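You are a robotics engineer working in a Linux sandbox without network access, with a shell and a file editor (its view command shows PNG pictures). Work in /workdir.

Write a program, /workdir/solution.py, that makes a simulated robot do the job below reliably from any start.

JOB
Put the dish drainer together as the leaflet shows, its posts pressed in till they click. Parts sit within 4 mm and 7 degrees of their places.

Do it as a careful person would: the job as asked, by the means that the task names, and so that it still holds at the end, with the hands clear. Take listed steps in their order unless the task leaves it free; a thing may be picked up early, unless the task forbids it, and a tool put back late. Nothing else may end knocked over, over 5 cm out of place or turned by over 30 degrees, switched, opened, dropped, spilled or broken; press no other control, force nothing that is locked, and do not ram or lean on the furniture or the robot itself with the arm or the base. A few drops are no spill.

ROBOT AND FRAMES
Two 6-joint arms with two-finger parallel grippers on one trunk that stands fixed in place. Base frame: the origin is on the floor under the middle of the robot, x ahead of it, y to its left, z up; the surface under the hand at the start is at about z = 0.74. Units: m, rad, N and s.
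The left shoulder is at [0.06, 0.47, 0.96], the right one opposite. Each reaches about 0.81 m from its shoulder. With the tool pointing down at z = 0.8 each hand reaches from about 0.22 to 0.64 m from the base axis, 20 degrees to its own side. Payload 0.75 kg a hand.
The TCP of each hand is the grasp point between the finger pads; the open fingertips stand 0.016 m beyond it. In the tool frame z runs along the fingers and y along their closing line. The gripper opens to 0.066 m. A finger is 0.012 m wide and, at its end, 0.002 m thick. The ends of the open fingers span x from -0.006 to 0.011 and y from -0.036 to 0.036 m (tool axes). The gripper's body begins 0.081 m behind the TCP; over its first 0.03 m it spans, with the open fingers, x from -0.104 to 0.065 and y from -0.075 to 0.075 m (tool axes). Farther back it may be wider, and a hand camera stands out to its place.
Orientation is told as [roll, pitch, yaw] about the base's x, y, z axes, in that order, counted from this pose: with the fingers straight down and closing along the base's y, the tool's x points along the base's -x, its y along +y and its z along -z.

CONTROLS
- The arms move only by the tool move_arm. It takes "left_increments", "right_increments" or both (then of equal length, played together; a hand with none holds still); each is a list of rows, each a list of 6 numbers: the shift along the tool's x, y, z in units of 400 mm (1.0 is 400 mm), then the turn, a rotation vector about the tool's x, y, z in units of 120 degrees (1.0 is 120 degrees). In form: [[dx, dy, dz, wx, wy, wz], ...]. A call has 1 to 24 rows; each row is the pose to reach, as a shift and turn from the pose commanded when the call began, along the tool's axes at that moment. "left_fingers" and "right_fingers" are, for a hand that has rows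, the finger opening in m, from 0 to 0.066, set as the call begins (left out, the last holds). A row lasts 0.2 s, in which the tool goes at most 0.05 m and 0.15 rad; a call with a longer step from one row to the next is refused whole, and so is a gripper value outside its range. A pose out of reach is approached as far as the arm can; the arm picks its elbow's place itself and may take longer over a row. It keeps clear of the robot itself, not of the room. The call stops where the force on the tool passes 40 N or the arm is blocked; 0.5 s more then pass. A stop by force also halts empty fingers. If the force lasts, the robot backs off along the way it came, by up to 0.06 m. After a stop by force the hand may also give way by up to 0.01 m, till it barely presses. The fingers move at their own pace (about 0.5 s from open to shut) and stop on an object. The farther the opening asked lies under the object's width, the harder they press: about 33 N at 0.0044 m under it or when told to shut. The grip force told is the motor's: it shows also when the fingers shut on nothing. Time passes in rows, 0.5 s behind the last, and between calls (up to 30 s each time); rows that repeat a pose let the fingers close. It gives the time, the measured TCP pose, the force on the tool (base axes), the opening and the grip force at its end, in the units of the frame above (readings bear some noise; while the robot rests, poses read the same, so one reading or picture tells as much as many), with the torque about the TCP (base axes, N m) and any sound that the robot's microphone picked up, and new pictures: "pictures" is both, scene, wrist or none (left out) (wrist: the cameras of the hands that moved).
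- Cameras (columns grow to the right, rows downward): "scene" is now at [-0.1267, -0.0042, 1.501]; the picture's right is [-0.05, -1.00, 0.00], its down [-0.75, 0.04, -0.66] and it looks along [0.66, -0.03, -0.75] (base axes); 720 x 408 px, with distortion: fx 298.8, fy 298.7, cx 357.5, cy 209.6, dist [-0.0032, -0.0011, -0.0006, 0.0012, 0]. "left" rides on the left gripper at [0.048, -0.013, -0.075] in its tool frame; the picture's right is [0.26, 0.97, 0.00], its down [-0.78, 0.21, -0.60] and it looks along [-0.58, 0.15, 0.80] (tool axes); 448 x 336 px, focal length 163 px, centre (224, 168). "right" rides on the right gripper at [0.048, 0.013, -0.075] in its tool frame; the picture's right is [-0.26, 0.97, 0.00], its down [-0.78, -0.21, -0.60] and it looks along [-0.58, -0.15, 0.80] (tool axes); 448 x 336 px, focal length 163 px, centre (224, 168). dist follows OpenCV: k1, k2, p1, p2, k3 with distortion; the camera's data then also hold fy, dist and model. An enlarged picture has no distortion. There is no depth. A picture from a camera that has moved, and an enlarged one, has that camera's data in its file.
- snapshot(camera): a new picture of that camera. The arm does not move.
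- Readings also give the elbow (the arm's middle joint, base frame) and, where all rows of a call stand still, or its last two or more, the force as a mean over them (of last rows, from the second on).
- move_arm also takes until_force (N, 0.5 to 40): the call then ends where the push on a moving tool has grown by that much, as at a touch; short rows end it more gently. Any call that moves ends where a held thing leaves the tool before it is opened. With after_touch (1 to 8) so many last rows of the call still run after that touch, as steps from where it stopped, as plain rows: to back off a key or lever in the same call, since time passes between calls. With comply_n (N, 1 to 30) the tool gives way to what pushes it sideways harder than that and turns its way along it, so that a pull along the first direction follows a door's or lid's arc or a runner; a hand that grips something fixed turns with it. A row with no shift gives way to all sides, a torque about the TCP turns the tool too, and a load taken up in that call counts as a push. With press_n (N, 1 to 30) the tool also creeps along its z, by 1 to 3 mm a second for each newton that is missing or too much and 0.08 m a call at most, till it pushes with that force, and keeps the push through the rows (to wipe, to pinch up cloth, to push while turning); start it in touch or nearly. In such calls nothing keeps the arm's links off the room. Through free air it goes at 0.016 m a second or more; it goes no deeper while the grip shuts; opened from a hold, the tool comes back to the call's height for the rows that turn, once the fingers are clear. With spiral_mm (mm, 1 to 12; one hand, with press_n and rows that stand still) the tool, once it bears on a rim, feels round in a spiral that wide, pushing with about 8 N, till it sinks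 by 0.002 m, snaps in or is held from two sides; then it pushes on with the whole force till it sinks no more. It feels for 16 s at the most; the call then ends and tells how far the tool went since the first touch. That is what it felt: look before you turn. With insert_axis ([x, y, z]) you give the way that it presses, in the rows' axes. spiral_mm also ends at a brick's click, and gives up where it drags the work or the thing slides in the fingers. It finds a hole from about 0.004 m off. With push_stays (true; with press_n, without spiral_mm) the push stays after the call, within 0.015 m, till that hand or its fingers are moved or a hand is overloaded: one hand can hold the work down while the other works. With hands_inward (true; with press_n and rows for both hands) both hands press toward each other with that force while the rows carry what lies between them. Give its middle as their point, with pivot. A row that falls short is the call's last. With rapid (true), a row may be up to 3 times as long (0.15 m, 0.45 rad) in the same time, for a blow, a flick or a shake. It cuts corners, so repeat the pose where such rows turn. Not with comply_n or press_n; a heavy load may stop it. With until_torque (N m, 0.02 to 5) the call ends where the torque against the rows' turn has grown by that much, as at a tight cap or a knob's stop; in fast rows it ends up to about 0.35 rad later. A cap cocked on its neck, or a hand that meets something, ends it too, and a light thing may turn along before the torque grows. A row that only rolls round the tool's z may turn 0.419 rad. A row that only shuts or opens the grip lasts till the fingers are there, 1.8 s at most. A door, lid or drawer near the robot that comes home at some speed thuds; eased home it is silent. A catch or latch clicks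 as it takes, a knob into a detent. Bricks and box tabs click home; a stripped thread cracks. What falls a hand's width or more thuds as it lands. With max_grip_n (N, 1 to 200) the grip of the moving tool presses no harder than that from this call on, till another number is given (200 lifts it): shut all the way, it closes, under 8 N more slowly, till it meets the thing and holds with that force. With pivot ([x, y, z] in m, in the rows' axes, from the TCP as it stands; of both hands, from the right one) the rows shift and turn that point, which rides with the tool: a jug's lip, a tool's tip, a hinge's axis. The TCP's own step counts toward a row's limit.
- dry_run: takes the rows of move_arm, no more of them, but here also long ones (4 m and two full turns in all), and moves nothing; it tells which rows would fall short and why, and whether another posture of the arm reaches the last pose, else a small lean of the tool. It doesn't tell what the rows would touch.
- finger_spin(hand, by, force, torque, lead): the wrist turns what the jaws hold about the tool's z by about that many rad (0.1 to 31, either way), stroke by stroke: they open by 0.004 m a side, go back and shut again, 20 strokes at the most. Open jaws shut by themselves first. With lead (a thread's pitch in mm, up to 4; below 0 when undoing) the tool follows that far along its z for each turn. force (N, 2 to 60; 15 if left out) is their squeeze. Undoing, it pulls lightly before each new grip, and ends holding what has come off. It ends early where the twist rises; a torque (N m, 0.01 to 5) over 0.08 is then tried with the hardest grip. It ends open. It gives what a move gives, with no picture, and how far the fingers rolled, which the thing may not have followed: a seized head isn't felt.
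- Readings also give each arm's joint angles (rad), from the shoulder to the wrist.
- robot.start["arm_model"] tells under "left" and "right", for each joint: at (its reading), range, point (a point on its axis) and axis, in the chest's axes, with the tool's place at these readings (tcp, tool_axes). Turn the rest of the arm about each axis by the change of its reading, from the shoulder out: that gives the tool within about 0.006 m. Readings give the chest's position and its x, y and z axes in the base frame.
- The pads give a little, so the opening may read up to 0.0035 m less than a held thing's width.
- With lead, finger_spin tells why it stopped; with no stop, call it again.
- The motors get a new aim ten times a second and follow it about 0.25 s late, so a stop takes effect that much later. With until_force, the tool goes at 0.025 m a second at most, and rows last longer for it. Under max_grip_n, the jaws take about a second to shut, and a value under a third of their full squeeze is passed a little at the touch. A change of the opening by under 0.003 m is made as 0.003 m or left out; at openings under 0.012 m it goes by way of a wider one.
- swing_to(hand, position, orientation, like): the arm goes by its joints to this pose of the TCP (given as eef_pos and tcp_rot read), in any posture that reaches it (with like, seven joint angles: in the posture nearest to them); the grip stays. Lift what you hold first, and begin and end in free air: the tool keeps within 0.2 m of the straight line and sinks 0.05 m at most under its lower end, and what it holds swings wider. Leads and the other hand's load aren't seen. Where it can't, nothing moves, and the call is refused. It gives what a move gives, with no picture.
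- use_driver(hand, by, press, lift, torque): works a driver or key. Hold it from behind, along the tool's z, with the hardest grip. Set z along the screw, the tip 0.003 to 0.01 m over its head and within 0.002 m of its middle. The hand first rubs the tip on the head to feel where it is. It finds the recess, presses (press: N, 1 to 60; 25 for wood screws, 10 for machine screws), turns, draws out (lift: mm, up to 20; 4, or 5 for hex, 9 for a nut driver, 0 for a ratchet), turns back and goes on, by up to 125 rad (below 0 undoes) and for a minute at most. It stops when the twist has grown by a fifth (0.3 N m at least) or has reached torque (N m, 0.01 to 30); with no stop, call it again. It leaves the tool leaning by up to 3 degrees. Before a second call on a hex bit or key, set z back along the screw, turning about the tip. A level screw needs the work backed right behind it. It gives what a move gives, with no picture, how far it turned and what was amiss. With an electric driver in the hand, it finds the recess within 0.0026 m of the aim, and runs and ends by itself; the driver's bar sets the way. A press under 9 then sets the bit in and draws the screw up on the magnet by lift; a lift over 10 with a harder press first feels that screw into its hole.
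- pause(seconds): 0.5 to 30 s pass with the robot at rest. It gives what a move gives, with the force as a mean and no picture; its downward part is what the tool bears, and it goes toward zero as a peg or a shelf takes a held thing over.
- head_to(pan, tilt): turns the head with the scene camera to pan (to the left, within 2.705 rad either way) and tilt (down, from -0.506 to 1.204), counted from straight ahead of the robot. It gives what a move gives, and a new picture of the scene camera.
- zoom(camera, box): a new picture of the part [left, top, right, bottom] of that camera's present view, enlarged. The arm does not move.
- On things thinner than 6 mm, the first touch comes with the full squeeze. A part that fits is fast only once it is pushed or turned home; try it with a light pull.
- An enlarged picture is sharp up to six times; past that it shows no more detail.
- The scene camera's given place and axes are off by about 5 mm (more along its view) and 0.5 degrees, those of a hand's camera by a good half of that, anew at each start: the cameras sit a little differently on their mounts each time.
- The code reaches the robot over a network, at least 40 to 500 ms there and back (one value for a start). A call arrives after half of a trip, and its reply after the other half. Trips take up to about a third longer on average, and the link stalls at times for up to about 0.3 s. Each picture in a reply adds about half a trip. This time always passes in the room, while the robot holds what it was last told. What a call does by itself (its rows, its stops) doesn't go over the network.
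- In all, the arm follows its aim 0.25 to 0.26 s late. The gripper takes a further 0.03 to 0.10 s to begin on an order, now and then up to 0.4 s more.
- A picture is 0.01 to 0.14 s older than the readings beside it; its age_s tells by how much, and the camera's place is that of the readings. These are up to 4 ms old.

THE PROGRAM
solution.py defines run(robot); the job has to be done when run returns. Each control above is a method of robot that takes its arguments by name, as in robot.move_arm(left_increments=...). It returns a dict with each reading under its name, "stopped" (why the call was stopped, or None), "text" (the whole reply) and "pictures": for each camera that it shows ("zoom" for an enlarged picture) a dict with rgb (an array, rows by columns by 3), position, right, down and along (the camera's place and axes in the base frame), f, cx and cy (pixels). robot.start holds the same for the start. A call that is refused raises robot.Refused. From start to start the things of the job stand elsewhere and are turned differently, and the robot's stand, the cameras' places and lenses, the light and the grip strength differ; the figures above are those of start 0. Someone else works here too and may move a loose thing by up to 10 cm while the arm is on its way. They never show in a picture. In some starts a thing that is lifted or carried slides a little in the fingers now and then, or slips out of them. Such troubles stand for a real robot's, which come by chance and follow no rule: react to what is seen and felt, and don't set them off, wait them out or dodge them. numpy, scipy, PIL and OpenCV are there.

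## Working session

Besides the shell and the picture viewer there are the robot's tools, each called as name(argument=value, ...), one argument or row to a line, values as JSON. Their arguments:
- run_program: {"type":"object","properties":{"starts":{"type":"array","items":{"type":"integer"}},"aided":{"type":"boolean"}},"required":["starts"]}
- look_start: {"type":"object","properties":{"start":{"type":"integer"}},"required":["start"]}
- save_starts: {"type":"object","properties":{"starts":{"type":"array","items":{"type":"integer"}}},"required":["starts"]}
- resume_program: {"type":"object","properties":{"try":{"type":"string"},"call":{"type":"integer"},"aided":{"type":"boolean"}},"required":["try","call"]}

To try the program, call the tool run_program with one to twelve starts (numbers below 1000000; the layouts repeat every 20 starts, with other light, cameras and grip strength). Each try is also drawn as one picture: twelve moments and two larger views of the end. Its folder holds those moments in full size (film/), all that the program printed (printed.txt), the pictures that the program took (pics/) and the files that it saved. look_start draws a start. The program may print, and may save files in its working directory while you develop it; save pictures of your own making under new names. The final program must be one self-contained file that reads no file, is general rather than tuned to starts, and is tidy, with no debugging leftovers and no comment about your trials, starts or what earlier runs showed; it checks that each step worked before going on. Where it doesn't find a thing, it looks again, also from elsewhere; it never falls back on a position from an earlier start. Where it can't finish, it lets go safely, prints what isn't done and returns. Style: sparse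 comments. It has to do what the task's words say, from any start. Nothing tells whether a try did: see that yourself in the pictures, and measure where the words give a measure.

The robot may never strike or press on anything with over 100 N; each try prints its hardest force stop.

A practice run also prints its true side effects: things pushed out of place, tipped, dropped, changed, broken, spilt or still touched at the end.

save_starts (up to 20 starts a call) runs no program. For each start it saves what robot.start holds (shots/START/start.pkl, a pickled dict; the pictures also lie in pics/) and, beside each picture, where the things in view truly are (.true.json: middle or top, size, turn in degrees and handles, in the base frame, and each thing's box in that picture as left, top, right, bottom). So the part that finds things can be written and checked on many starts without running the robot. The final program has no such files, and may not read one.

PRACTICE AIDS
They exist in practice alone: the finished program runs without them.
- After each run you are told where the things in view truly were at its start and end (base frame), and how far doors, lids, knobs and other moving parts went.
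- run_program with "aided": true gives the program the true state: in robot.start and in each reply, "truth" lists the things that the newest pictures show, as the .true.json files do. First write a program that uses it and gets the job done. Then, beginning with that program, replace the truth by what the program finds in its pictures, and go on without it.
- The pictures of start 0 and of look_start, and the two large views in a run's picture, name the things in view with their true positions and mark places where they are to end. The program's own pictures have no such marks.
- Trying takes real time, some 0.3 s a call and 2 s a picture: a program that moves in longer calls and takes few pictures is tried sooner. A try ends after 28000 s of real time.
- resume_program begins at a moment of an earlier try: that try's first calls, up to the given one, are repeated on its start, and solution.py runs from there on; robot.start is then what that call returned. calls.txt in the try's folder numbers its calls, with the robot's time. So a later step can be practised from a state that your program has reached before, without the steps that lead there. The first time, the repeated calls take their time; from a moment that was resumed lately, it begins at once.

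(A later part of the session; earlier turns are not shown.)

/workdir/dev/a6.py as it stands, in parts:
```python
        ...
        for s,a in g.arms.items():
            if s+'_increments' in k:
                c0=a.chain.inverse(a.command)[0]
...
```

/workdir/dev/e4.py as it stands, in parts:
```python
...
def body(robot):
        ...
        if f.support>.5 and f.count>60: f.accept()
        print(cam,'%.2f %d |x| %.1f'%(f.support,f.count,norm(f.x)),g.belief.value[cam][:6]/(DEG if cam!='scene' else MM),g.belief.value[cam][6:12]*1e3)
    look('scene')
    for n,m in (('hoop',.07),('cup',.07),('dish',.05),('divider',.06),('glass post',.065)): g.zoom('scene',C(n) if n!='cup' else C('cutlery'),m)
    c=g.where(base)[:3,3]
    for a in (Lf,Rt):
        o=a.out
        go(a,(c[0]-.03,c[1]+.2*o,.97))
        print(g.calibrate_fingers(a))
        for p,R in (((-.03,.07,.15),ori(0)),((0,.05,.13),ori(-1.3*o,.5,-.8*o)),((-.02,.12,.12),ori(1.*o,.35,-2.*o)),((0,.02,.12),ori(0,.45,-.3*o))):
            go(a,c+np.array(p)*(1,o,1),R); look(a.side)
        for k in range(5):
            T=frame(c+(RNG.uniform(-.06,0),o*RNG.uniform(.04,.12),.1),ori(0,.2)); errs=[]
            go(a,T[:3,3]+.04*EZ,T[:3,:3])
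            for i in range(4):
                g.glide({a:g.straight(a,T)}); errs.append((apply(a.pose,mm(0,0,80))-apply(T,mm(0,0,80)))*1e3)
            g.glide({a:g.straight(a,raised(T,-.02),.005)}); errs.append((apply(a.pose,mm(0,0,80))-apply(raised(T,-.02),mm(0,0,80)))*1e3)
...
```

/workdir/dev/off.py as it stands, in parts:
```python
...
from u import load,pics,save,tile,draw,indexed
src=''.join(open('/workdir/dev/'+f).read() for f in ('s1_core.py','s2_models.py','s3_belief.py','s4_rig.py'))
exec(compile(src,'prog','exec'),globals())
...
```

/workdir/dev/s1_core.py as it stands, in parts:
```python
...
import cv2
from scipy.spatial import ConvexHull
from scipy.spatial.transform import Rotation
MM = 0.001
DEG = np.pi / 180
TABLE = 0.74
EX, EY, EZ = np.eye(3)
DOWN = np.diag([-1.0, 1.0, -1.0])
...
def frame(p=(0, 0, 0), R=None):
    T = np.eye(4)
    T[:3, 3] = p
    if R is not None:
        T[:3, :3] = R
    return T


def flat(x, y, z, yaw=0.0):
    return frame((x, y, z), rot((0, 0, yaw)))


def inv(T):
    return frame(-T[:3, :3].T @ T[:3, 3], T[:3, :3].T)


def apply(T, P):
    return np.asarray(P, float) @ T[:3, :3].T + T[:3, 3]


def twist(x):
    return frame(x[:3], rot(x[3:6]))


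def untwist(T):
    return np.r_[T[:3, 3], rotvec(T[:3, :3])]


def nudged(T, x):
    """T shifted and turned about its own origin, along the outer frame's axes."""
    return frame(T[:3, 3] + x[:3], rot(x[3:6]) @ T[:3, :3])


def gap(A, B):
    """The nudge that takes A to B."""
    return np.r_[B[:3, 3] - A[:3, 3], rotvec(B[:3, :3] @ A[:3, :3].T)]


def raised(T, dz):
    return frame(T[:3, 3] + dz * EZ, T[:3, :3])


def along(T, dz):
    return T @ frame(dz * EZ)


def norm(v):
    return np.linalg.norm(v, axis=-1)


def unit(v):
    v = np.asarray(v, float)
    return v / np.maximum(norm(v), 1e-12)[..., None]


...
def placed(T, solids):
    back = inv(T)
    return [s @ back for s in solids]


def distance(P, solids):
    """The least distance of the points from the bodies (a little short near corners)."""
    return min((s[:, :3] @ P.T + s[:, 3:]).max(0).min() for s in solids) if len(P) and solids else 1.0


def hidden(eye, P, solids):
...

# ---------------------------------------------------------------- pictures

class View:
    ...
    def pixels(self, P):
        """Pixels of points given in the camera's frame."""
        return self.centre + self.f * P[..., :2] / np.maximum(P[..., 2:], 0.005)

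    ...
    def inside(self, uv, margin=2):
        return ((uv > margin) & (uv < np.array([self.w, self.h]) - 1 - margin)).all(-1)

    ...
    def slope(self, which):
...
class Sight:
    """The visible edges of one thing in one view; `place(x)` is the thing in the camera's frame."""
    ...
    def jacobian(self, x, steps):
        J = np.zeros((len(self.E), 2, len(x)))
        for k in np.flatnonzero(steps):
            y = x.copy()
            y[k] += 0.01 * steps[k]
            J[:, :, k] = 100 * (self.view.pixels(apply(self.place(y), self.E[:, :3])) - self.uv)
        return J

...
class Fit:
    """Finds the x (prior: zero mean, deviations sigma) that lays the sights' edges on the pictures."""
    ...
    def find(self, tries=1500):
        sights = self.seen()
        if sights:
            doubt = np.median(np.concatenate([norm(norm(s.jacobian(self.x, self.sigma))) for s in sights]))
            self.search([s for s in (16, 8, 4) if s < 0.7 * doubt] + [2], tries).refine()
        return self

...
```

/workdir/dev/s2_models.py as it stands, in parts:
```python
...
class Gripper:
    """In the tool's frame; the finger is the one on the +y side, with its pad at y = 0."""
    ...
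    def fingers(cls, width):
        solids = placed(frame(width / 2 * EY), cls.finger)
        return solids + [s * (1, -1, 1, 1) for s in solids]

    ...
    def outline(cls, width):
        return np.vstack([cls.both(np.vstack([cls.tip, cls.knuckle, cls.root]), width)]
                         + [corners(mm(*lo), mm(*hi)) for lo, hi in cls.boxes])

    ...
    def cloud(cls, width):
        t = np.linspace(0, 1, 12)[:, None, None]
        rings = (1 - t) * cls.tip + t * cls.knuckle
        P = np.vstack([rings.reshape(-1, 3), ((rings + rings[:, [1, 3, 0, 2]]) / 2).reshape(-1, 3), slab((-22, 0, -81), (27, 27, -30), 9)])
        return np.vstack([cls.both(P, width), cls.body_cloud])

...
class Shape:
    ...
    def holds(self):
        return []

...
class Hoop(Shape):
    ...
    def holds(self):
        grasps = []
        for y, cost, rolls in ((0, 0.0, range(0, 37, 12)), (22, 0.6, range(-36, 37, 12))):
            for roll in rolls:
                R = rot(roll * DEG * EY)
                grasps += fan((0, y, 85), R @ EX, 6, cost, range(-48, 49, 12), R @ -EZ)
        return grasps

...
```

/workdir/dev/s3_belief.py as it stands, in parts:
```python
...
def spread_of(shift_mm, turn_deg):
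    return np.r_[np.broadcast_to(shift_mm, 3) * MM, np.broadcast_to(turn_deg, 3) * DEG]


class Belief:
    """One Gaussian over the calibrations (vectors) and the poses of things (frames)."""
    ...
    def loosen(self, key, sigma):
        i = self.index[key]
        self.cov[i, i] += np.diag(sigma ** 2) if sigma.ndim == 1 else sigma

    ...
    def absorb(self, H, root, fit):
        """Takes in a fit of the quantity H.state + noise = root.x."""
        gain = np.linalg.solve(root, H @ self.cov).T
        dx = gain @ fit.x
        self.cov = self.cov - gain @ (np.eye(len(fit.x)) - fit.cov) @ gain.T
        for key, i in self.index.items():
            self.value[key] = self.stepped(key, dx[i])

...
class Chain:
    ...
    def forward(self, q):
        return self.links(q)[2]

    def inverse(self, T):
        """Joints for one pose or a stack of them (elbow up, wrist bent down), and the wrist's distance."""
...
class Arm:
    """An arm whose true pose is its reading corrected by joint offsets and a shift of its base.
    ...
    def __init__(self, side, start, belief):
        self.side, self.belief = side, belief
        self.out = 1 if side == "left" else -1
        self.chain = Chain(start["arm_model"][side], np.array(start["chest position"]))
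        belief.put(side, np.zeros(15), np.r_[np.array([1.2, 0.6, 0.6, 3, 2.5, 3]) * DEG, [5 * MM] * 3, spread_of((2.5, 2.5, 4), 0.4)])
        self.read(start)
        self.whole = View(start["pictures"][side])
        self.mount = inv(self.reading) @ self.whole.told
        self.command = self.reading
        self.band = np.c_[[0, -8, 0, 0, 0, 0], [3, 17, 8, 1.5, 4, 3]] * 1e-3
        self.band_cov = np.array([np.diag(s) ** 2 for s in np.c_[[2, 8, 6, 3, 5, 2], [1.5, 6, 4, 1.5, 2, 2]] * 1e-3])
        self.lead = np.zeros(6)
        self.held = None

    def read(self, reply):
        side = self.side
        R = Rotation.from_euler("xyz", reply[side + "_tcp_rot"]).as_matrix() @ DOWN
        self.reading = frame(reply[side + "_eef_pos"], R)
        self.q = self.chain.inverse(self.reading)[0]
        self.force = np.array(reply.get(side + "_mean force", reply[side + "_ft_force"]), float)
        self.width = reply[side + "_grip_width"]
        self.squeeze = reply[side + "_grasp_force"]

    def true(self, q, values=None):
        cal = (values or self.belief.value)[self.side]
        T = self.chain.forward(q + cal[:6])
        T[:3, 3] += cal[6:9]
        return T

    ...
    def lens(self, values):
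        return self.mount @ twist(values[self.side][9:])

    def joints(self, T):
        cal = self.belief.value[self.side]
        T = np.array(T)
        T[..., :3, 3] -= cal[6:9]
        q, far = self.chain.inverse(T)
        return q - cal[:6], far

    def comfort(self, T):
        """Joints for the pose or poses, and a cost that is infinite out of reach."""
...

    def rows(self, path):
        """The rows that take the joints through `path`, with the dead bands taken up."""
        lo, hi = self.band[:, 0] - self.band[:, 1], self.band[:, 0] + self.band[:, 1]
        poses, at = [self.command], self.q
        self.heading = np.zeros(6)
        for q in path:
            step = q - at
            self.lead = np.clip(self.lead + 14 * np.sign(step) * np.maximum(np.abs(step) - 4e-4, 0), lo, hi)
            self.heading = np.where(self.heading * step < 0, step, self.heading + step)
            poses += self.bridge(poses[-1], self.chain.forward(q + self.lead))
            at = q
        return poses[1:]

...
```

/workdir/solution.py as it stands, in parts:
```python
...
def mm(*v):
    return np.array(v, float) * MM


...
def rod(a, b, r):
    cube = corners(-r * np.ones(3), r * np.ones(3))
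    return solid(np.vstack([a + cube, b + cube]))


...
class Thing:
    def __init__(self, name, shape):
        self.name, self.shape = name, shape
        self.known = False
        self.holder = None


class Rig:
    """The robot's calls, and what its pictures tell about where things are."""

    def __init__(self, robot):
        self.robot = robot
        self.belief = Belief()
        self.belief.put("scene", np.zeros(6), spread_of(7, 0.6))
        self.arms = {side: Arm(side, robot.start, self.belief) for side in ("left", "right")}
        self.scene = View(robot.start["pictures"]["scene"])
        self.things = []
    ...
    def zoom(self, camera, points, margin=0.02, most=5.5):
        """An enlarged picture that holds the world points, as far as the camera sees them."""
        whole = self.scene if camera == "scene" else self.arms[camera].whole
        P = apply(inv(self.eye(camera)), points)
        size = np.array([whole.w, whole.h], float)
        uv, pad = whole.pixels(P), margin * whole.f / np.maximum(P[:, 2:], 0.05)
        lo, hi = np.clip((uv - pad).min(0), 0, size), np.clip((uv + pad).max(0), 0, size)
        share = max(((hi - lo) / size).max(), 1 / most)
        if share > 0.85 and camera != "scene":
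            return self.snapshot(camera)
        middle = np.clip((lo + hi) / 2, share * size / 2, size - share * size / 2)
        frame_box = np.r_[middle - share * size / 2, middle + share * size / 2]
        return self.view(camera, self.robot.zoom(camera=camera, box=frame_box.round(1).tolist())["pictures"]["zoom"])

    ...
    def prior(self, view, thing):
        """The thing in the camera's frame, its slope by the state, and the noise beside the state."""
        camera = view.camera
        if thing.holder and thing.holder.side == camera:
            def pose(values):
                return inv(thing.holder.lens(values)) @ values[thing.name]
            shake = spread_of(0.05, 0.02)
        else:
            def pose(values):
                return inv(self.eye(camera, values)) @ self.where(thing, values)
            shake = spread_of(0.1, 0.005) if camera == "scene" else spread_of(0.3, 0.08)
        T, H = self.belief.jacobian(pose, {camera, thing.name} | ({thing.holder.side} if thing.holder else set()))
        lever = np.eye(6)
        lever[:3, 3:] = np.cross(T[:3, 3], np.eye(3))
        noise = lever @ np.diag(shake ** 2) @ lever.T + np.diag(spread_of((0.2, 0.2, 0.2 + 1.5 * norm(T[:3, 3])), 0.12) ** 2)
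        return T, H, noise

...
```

```bash
cd /workdir/dev; python - <<'E'
s=open('s3_belief.py').read()
i=s.index('    def rows(self, path):')
s=s[:i]+'''    def slope(self, point):
        """How the tool's `point` and its orientation move with each joint."""
        here = self.pose @ frame(point)
        return 1e4 * np.array([gap(here, self.true(self.q + 1e-4 * u) @ frame(point)) for u in np.eye(6)]).T

    def edge(self, step):
        return self.band[:, 0] + np.sign(step) * self.band[:, 1]

    def correction(self, T, point, scale):
        """Joints that bring the tool's `point` near T; a joint that would add more scatter than it mends stays put."""
        miss = gap(self.pose @ frame(point), T @ frame(point)) / scale
        J = self.slope(point) / scale[:, None]
        best, least = np.zeros(6), miss @ miss
        for pattern in range(1, 64):
            on = (pattern >> np.arange(6)) % 2 > 0
            step = np.zeros(6)
            step[on] = np.linalg.lstsq(J[:, on], miss, rcond=None)[0]
            scatter = on * (8e-4 + 0.08 * np.abs(self.edge(step) - self.lead))
            cost = norm(J @ step - miss) ** 2 + norm(scatter * norm(J.T)) ** 2
            if cost < least:
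                best, least = step, cost
        return self.q + best

    def rows(self, path, gentle):
        """The poses to command so that the joints go through `path`, with the dead bands taken up."""
        poses, at = [self.command], self.q
        self.heading = np.zeros(6)
        for q in path:
            step = q - at
            self.heading = np.where(self.heading * step < 0, step, self.heading + step)
            lead = np.where(np.abs(self.heading) > 3e-4, self.edge(self.heading), self.lead)
            if gentle and np.abs(lead - self.lead).max() > 6e-3:
                poses += self.bridge(poses[-1], self.chain.forward(at + 0.3 * self.lead + 0.7 * lead))
            poses += self.bridge(poses[-1], self.chain.forward(q + lead))
            self.lead, at = lead, q
        return poses[1:]

    @staticmethod
    def bridge(A, B):
        x = gap(A, B)
        n = int(max(norm(x[:3]) / 0.048, norm(x[3:]) / 0.145)) + 1
        return [nudged(A, x * k / n) for k in range(1, n + 1)]

    def learn(self, travel):
        for j in range(6):
            P = self.band_cov[j] + np.diag([1.0, 0.5]) * (0.5 * self.band[j, 1]) ** 2 * min(travel, 1.0)
            if abs(self.heading[j]) > 8e-4:
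                h = np.array([1, np.sign(self.heading[j])])
                gain = P @ h / (h @ P @ h + (1e-3 + 0.05 * self.band[j, 1]) ** 2)
                self.band[j] += gain * np.clip(self.lead[j] - h @ self.band[j], -0.015, 0.015)
                self.band[j, 1] = np.clip(self.band[j, 1], 5e-4, 0.04)
                P = P - np.outer(gain, h @ P)
            self.band_cov[j] = P + np.diag([1.0, 0.3]) * (4e-4 + 0.02 * self.band[j, 1]) ** 2
'''
s=s.replace("self.side, self.belief = side, belief","self.name, self.belief, self.holder = side, belief, None").replace("self.side","self.name")
s=s.replace("spread_of((2.5, 2.5, 4), 0.4)","spread_of((2, 2, 4), 0.4)").replace("        self.held = None\n","")
s=s.replace('''        self.force = np.array(reply.get(side + "_mean force", reply[side + "_ft_force"]), float)
''','''        self.force = np.array(reply[side + "_ft_force"], float)
''').replace('''        self.squeeze = reply[side + "_grasp_force"]
''','')
open('s3_belief.py','w').write(s)
E
cat > s4_rig.py <<'E'


# ---------------------------------------------------------------- moving and looking

class Thing:
    """Its pose is kept relative to its holder: an arm, another thing, or None for the room."""

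    def __init__(self, name, shape):
        self.name, self.shape = name, shape
        self.known = False
        self.holder = self.seat = self.grasp = None

    def chain(self):
        links = [self]
        while links[-1].holder:
            links.append(links[-1].holder)
        return links


class Rig:
    """The robot's calls, and what its pictures tell about where things are."""

    def __init__(self, robot):
        self.robot = robot
        self.belief = Belief()
        self.belief.put("scene", np.zeros(6), spread_of(7, 0.6))
        self.arms = {side: Arm(side, robot.start, self.belief) for side in ("left", "right")}
        self.scene = View(robot.start["pictures"]["scene"])
        self.things = []
        self.clicks = 0

    def take(self, reply):
        for arm in self.arms.values():
            arm.read(reply)
        self.clicks += "click" in reply["text"]
        return reply

    def send(self, poses, hold=0, width=None, **options):
        """Commands each arm in `poses` through its list; returns why the motion stopped, if it did."""
        total = max(map(len, poses.values())) + hold
        for first in range(0, total, 24):
            call = dict(options)
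            for arm, P in poses.items():
                P = (P + P[-1:] * total)[first:min(first + 24, total)]
                steps = [untwist(inv(arm.command) @ T) / np.repeat([0.4, 120 * DEG], 3) for T in P]
                call[arm.name + "_increments"] = np.round(steps, 7).tolist()
                if width is not None and first == 0:
                    call[arm.name + "_fingers"] = float(np.clip(width, 0, 0.066))
                arm.command = P[-1]
            reply = self.take(self.robot.move_arm(**call))
            for arm in self.arms.values():
                if reply["stopped"] and arm in poses:
                    arm.command = arm.reading
                arm.lead = arm.chain.inverse(arm.command)[0] - arm.q
            if reply["stopped"]:
                return reply["stopped"]
        return None

    def follow(self, arm, path, gentle=True, free=True, **options):
        """Takes the arm through a list of joint angles; in `free` air it learns its dead bands."""
        before = arm.q
        stopped = self.send({arm: arm.rows(path, gentle)}, hold=1, **options)
        if free and not stopped:
            arm.learn(norm(arm.q - before))
            self.belief.loosen(arm.name, np.r_[[2e-4] * 6, [0.3 * MM] * 3, np.zeros(6)] * np.sqrt(norm(arm.q - before)))
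        return stopped

    @staticmethod
    def eased(n):
        t = np.arange(1, n + 1) / n
        return t * t * (3 - 2 * t)

    def joint_line(self, arm, q0, q1, pace=0.028):
        x = gap(arm.chain.forward(q0), arm.chain.forward(q1))
        n = int(max(norm(x[:3]) / pace, norm(x[3:]) / 0.09, np.abs(q1 - q0).max() / 0.1)) + 2
        return [q0 + (q1 - q0) * t for t in self.eased(n)]

    def straight(self, arm, T, pace=0.008, **options):
        x = gap(arm.pose, T)
        n = int(max(norm(x[:3]) / pace, norm(x[3:]) / 0.05)) + 2
        path = arm.joints(np.array([nudged(arm.pose, x * t) for t in self.eased(n)]))[0]
        return self.follow(arm, list(path), **options)

    def creep(self, arm, T, point, scale, **options):
        q = arm.correction(T, point, scale)
        if np.abs(q - arm.q).max() > 0:
            return self.follow(arm, [arm.q + (q - arm.q) * t for t in (0.4, 0.8, 1.0)], **options)

    def grip(self, arm, width, rows=4, **options):
        return self.send({arm: [arm.command]}, hold=rows, width=width, **options)

    def put(self, thing, T, sigma, holder=None):
        """Sets the thing's pose in the room, and what it rides on."""
        thing.holder, thing.known = holder, True
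        self.belief.put(thing.name, inv(self.where(holder)) @ T, sigma)

    def where(self, thing, values=None):
        values = values or self.belief.value
        if thing is None:
            return np.eye(4)
        if isinstance(thing, Arm):
            return thing.true(thing.q, values)
        return self.where(thing.holder, values) @ values[thing.name]

    def eye(self, camera, values=None):
        values = values or self.belief.value
        if camera == "scene":
            return nudged(self.scene.told, values["scene"])
        arm = self.arms[camera]
        return arm.true(arm.q, values) @ arm.lens(values)

    def view(self, camera, picture):
        view = View(picture)
        view.camera, view.pose = camera, self.eye(camera)
        return view

    def zoom(self, camera, points, margin=0.02, most=5.5):
        """An enlarged picture that holds the world points, as far as the camera sees them."""
        whole = self.scene if camera == "scene" else self.arms[camera].whole
        P = apply(inv(self.eye(camera)), points)
        size = np.array([whole.w, whole.h], float)
        uv, pad = whole.pixels(P), margin * whole.f / np.maximum(P[:, 2:], 0.05)
        lo, hi = np.clip((uv - pad).min(0), 0, size), np.clip((uv + pad).max(0), 0, size)
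        share = min(max(((hi - lo) / size).max(), 1 / most), 0.95)
        middle = np.clip((lo + hi) / 2, share * size / 2, size - share * size / 2)
        window = np.r_[middle - share * size / 2, middle + share * size / 2]
        return self.view(camera, self.robot.zoom(camera=camera, box=window.round(1).tolist())["pictures"]["zoom"])

    def robot_solids(self, camera):
        solids = []
        for side, arm in self.arms.items():
            solids += placed(arm.pose, Gripper.fingers(arm.width) + (Gripper.body if side != camera else []))
            elbow, wrist, _ = arm.chain.links(arm.q)
            solids.append(rod(elbow, wrist, 0.035))
        return solids

    def blockers(self, view, but):
        solids = self.robot_solids(view.camera)
        for other in self.things:
            if other.known and other not in but:
                solids += placed(self.where(other), other.shape.solids)
        return placed(inv(self.eye(view.camera)), solids)

    def prior(self, view, thing):
        """The thing in the camera's frame, its slope by the state, and the noise beside the state."""
        camera = view.camera
        if thing.holder and thing.holder.name == camera:
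            def pose(values):
                return inv(thing.holder.lens(values)) @ values[thing.name]
            shake = spread_of(0.05, 0.02)
        else:
            def pose(values):
                return inv(self.eye(camera, values)) @ self.where(thing, values)
            shake = spread_of(0.1, 0.005) if camera == "scene" else spread_of(0.2, 0.08)
        T, H = self.belief.jacobian(pose, {camera} | {link.name for link in thing.chain()})
        lever = np.eye(6)
        lever[:3, 3:] = np.cross(T[:3, 3], np.eye(3))
        noise = lever @ np.diag(shake ** 2) @ lever.T + np.diag(spread_of((0.2, 0.2, 0.2 + 1.5 * norm(T[:3, 3])), 0.12) ** 2)
        return T, H, noise

    def match(self, views, thing, slack=None, tries=1500):
        """Fits the thing to the views, starting from the belief widened by `slack`; `accept` takes the result in."""
        priors = [self.prior(view, thing) for view in views]
        H = np.vstack([p[1] for p in priors])
        slack = np.zeros((6, 6)) if slack is None else slack
        own = H[:, self.belief.index[thing.name]]
        S = H @ self.belief.cov @ H.T + own @ slack @ own.T + block_diag(*[p[2] for p in priors])
        root = np.linalg.cholesky(S)
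        sights = [Sight(view, thing.shape.visible, lambda x, T=p[0], L=root[6 * k:6 * k + 6]: nudged(T, L @ x), self.blockers(view, [thing]))
                  for k, (view, p) in enumerate(zip(views, priors))]
        fit = Fit(sights, np.ones(len(root))).find(tries)

        def accept():
            self.belief.loosen(thing.name, slack)
            self.belief.absorb(H, root, fit)
        fit.accept = accept
        fit.good = fit.support > thing.shape.trust and fit.count > 20
        return fit

    def play(self, thing, shift_mm, turn_deg, point=None):
        """A covariance for a thing that shifts and turns about `point`, by amounts along its own axes."""
        R = self.belief.value[thing.name][:3, :3]
        L = block_diag(R, R)
        L[:3, 3:] = np.cross(R.T, -R @ (thing.shape.middle if point is None else point)).T
        return L @ np.diag(spread_of(shift_mm, turn_deg) ** 2) @ L.T

    def observe(self, views, thing, *slacks):
        """Updates the thing from the views, allowing it ever more play till it fits."""
        for k, slack in enumerate(slacks or [None]):
            fit = self.match(views, thing, slack, 1500 * (k + 1))
            note("  see", thing.name, [v.camera for v in views], k, fit)  # DEV
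            if fit.good:
                fit.accept()
                return True
        return False

    def calibrate_fingers(self, arm):
        view = self.zoom(arm.name, apply(arm.pose, mm((0, -45, 0), (0, 45, 0), (0, 0, 16))), 0.012)
        T, H = self.belief.jacobian(lambda values: inv(arm.lens(values)), [arm.name])
        root = np.linalg.cholesky(H @ self.belief.cov @ H.T + np.diag(spread_of(0.3, 0.3) ** 2))
        edges = Gripper.edges(arm.width)
        fit = Fit([Sight(view, lambda eye: edges, lambda x: nudged(T, root @ x))], np.ones(6)).find(3000)
        note("  fingers", arm.name, fit)  # DEV
        if fit.support > 0.7:
            self.belief.absorb(H, root, fit)
        return fit.support > 0.7
E
sed -i 's/^from scipy.spatial import ConvexHull/from scipy.linalg import block_diag\nfrom scipy.spatial import ConvexHull/' s1_core.py
cat > s5_plan.py <<'E'


# ---------------------------------------------------------------- planning

class Trouble(Exception):
    pass


class Seat:
    """A place in a host; a part rises by `depth` mm before it is free of it."""

    def __init__(self, host, x, y, z, depth):
        self.host, self.pose, self.depth = host, frame(mm(x, y, z)), depth * MM


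BACK = 0.05


class Room:
    """What a hand and its load have to keep clear of, as things stand."""

    def __init__(self, rig, arm, but=()):
        clouds, self.flats = [], list(rig.keep_out)
        for thing in rig.things:
            if thing.known and thing not in but and thing.holder is not arm:
                T = rig.where(thing)
                clouds.append(apply(T, thing.shape.cloud))
                self.flats += placed(T, thing.shape.flats)
        clouds += [apply(other.pose, Gripper.cloud(other.width)) for other in rig.arms.values() if arm and other is not arm]
        self.cloud = np.vstack(clouds + [np.zeros((0, 3))])

    def around(self, p, radius):
        return self.cloud[norm(self.cloud - p) < radius]

    def floor(self, P):
        return min(P[:, 2].min() - TABLE, distance(P, self.flats))

    def clearance(self, T, width, load=None, cloud=None):
        """`load` is a shape and its pose in the tool's frame."""
        P = apply(inv(T), self.cloud if cloud is None else cloud)
        least = min(Gripper.distance(P, width), self.floor(apply(T, Gripper.outline(width))))
        if load:
            shape, held = load
            P = apply(inv(held), P)
            least = min(least, distance(P[norm(P - shape.middle) < 0.11], [shape.envelope]), self.floor(apply(T @ held, shape.hull)))
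        return least


def crowding(clearance):
    return np.inf if clearance < 1.5 * MM else (max(9 * MM - clearance, 0) / (4 * MM)) ** 2


class Access:
    """What it costs each arm to hold a shape at a pose, by grasp and by turn of the shape's symmetry."""

    def __init__(self, rig, thing, pose, rise, grasps=None):
        self.grasps = grasps or thing.shape.grasps
        self.holds = np.array([thing.shape.turns @ g.pose for g in self.grasps])
        self.tools = pose @ self.holds
        self.lift = rise * pose[:3, 2]
        self.room = Room(rig, None, [thing])
        self.near = self.room.around(pose[:3, 3], 0.3)
        self.own = thing.shape.cloud
        self.reach = {}
        for arm in rig.arms.values():
            stops = [self.tools, self.tools @ frame(-BACK * EZ), frame(self.lift) @ self.tools]
            self.reach[arm] = np.max([arm.comfort(T)[1] for T in stops], 0)
        self.fit = np.full(self.tools.shape[:2], np.nan)

    def check(self, f, s):
        g, T = self.grasps[f], self.tools[f, s]
        stops = ((T, g.opening), (along(T, -BACK / 2), g.opening), (along(T, -BACK), g.opening), (frame(self.lift) @ T, g.width))
        cost = 0.0
        for tool, width in stops:
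            cost = max(cost, crowding(self.room.clearance(tool, width, cloud=self.near)))
            if np.isinf(cost):
                break
        self.fit[f, s] = cost

    def cost(self, arm):
        """Hopeful where the room has not been checked yet."""
        return self.reach[arm] + np.nan_to_num(self.fit, nan=0.0, posinf=np.inf)

    def checked(self, f, s):
        if not np.isnan(self.fit[f, s]):
            return True
        self.check(f, s)
        return False


class Planner(Rig):
    keep_out = ()
    PARK = (0.32, 0.55, 1.02)

    def other(self, arm):
        return next(a for a in self.arms.values() if a is not arm)

    def load(self, arm):
        return next(((t.shape, self.belief.value[t.name]) for t in self.things if t.holder is arm), None)

    def rating(self, arm, shape):
        """The grasps' own costs, raised where the hand's camera would not see the part's feet."""
        if not hasattr(arm, "ratings"):
            arm.ratings = {}
        if shape not in arm.ratings:
            costs = []
            for g in shape.grasps:
                P = apply(inv(g.pose), shape.feet)
                seen = arm.whole.inside(arm.whole.pixels(apply(inv(arm.mount), P)), 8) & ~hidden(arm.mount[:3, 3], P, Gripper.fingers(g.width))
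                fits = Gripper.distance(apply(inv(g.pose), shape.cloud), g.opening) > 3 * MM
                costs.append(g.cost + 1.2 * (1 - seen.mean()) + 1.5 * (not seen.any()) if fits else np.inf)
            arm.ratings[shape] = np.array(costs)
        return arm.ratings[shape]

    def direct(self, arm, shape, source, target):
        """The cheapest grasp that serves at both ends: (cost, grasp index, turn at the source)."""
        own = self.rating(arm, shape)
        while True:
            a, b = source.cost(arm), target.cost(arm)
            total = own + 0.6 * a.min(1) + b.min(1)
            f = total.argmin()
            if np.isinf(total[f]) or (source.checked(f, a[f].argmin()) and target.checked(f, b[f].argmin())):
                return total[f], f, a[f].argmin()

    def shortlist(self, arm, access, own, weight):
        """Each grasp's cost at its best turn, and that turn, with the room checked for all that matter."""
        while True:
            c = access.cost(arm)
            total, turn = own + weight * c.min(1), c.argmin(1)
            worth = [f for f in np.argsort(total)[:40] if total[f] < total.min() + 6]
            if all([access.checked(f, turn[f]) for f in worth]):
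                return [(total[f], f, turn[f]) for f in worth]

    def meetings(self, shape):
        centre = [(x, y, z) for x in (0.3, 0.38) for y in (-0.08, 0.0, 0.08) for z in (0.96,)]
        return np.array([flat(*c, yaw) @ frame(-shape.middle) for c in centre for yaw in np.arange(0, 2 * np.pi, np.pi / 6)])

    def relay(self, giver, shape, gives, target):
        """The cheapest hand-over among `gives` = [(cost, grasp, hold)]: (cost, which, meeting pose, taker's grasp, turn)."""
        taker = self.other(giver)
        takes = [(cost, f, s) for cost, f, _ in self.shortlist(taker, target, self.rating(taker, shape), 1.0) for s in range(shape.folds)]
        if not gives or not takes:
            return (np.inf,) * 5
        meet = self.meetings(shape)[:, None]
        A, B = np.array([hold for _, _, hold in gives]), np.array([target.holds[f, s] for _, f, s in takes])
        a = [c for c, _, _ in gives] + 0.5 * np.maximum(giver.comfort(meet @ A)[1], giver.comfort(meet @ A @ frame(-BACK * EZ))[1])
        b = [c for c, _, _ in takes] + 0.5 * np.maximum(taker.comfort(meet @ B)[1], taker.comfort(meet @ B @ frame(-BACK * EZ))[1])
        best, at = np.full((len(A), len(B)), np.inf), np.zeros((len(A), len(B)), int)
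        for m in range(len(meet)):
            total = a[m][:, None] + b[m]
            best, at = np.minimum(total, best), np.where(total < best, m, at)
        best[norm(A[:, None, :3, 3] - B[:, :3, 3]) < 0.028] = np.inf
        best[norm(apply_each(A, -0.12 * EZ)[:, None] - apply_each(B, -0.12 * EZ)) < 0.12] = np.inf
        found = (np.inf,) * 5
        clouds = [Gripper.cloud(g.opening) for _, g, _ in gives]
        for k in np.argsort(best, axis=None)[:3000]:
            i, j = np.unravel_index(k, best.shape)
            if best[i, j] >= found[0]:
                break
            _, f, s = takes[j]
            room = min(Gripper.distance(apply(inv(along(B[j], -u)) @ along(A[i], -v), clouds[i]), shape.grasps[f].opening)
                       for u, v in ((0, 0), (BACK / 2, 0), (0, BACK / 2)))
            cost = best[i, j] + crowding(room - 5 * MM)
            if cost < found[0]:
                found = cost, i, meet[at[i, j], 0], f, s
        return found

    def lifted(self, arm, q, height, load):
        """Joints that put the hand and its load above `height`, drawn in as far as the reach needs."""
        T = arm.true(q)
        low = apply(T, Gripper.outline(arm.width))[:, 2].min()
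        if load:
            low = min(low, apply(T @ load[1], load[0].hull)[:, 2].min())
        if low >= height:
            return q
        T = raised(T, height - low)
        inward = unit((arm.chain.shoulder - T[:3, 3]) * (1, 1, 0))
        for k in range(30):
            q, far = arm.joints(frame(0.005 * k * inward) @ T)
            if far < 0.59:
                break
        return q

    def route(self, arm, goal, width, margin):
        """Joint waypoints to `goal` by the lowest way that is clear."""
        room, load = Room(self, arm), self.load(arm)
        ends = [(arm.true(q)[:3, 3], room.clearance(arm.true(q), width, load)) for q in (arm.q, goal)]
        best = None
        for height in TABLE + np.array([0, 0.05, 0.07, 0.09, 0.11, 0.13, 0.15, 0.18, 0.22]):
            stops = [arm.q, self.lifted(arm, arm.q, height, load), self.lifted(arm, goal, height, load), goal]
            short = 0.0
            for q0, q1 in zip(stops, stops[1:]):
                for q in self.joint_line(arm, q0, q1, 0.02) if q0 is not q1 else []:
                    T = arm.true(q)
                    need = min([margin] + [c - 1.5 * MM + 0.15 * norm(T[:3, 3] - p) for p, c in ends])
                    short = max(short, need - room.clearance(T, width, load))
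            if best is None or short < best[0]:
                best = short, stops
            if short <= 0:
                break
        note("  route", arm.name, "h %.2f short %.1f" % (height, best[0] / MM))  # DEV
        if best[0] > 0.6 * margin:
            raise Trouble("there is no clear way for the %s hand" % arm.name)
        return best[1]

    def travel(self, arm, T, width=None, margin=0.022):
        stops = self.route(arm, arm.joints(T)[0], max(arm.width, width or 0), margin)
        path = [q for q0, q1 in zip(stops, stops[1:]) if q0 is not q1 for q in self.joint_line(arm, q0, q1)]
        stopped = self.follow(arm, path, gentle=False, width=width)
        if stopped:
            raise Trouble("the %s hand was stopped on its way" % arm.name)

    def park(self, arm):
        T = frame(np.array(self.PARK) * (1, arm.out, 1), DOWN)
        if norm(arm.pose[:3, 3] - T[:3, 3]) > 0.06:
            self.travel(arm, T)
E
python - <<'E'
s=open('s1_core.py').read()
s=s.replace('''def twist(x):''','''def apply_each(frames, p):
    return frames[..., :3, :3] @ p + frames[..., :3, 3]


def twist(x):''')
open('s1_core.py','w').write(s)
E
```

```text
(no output)
```

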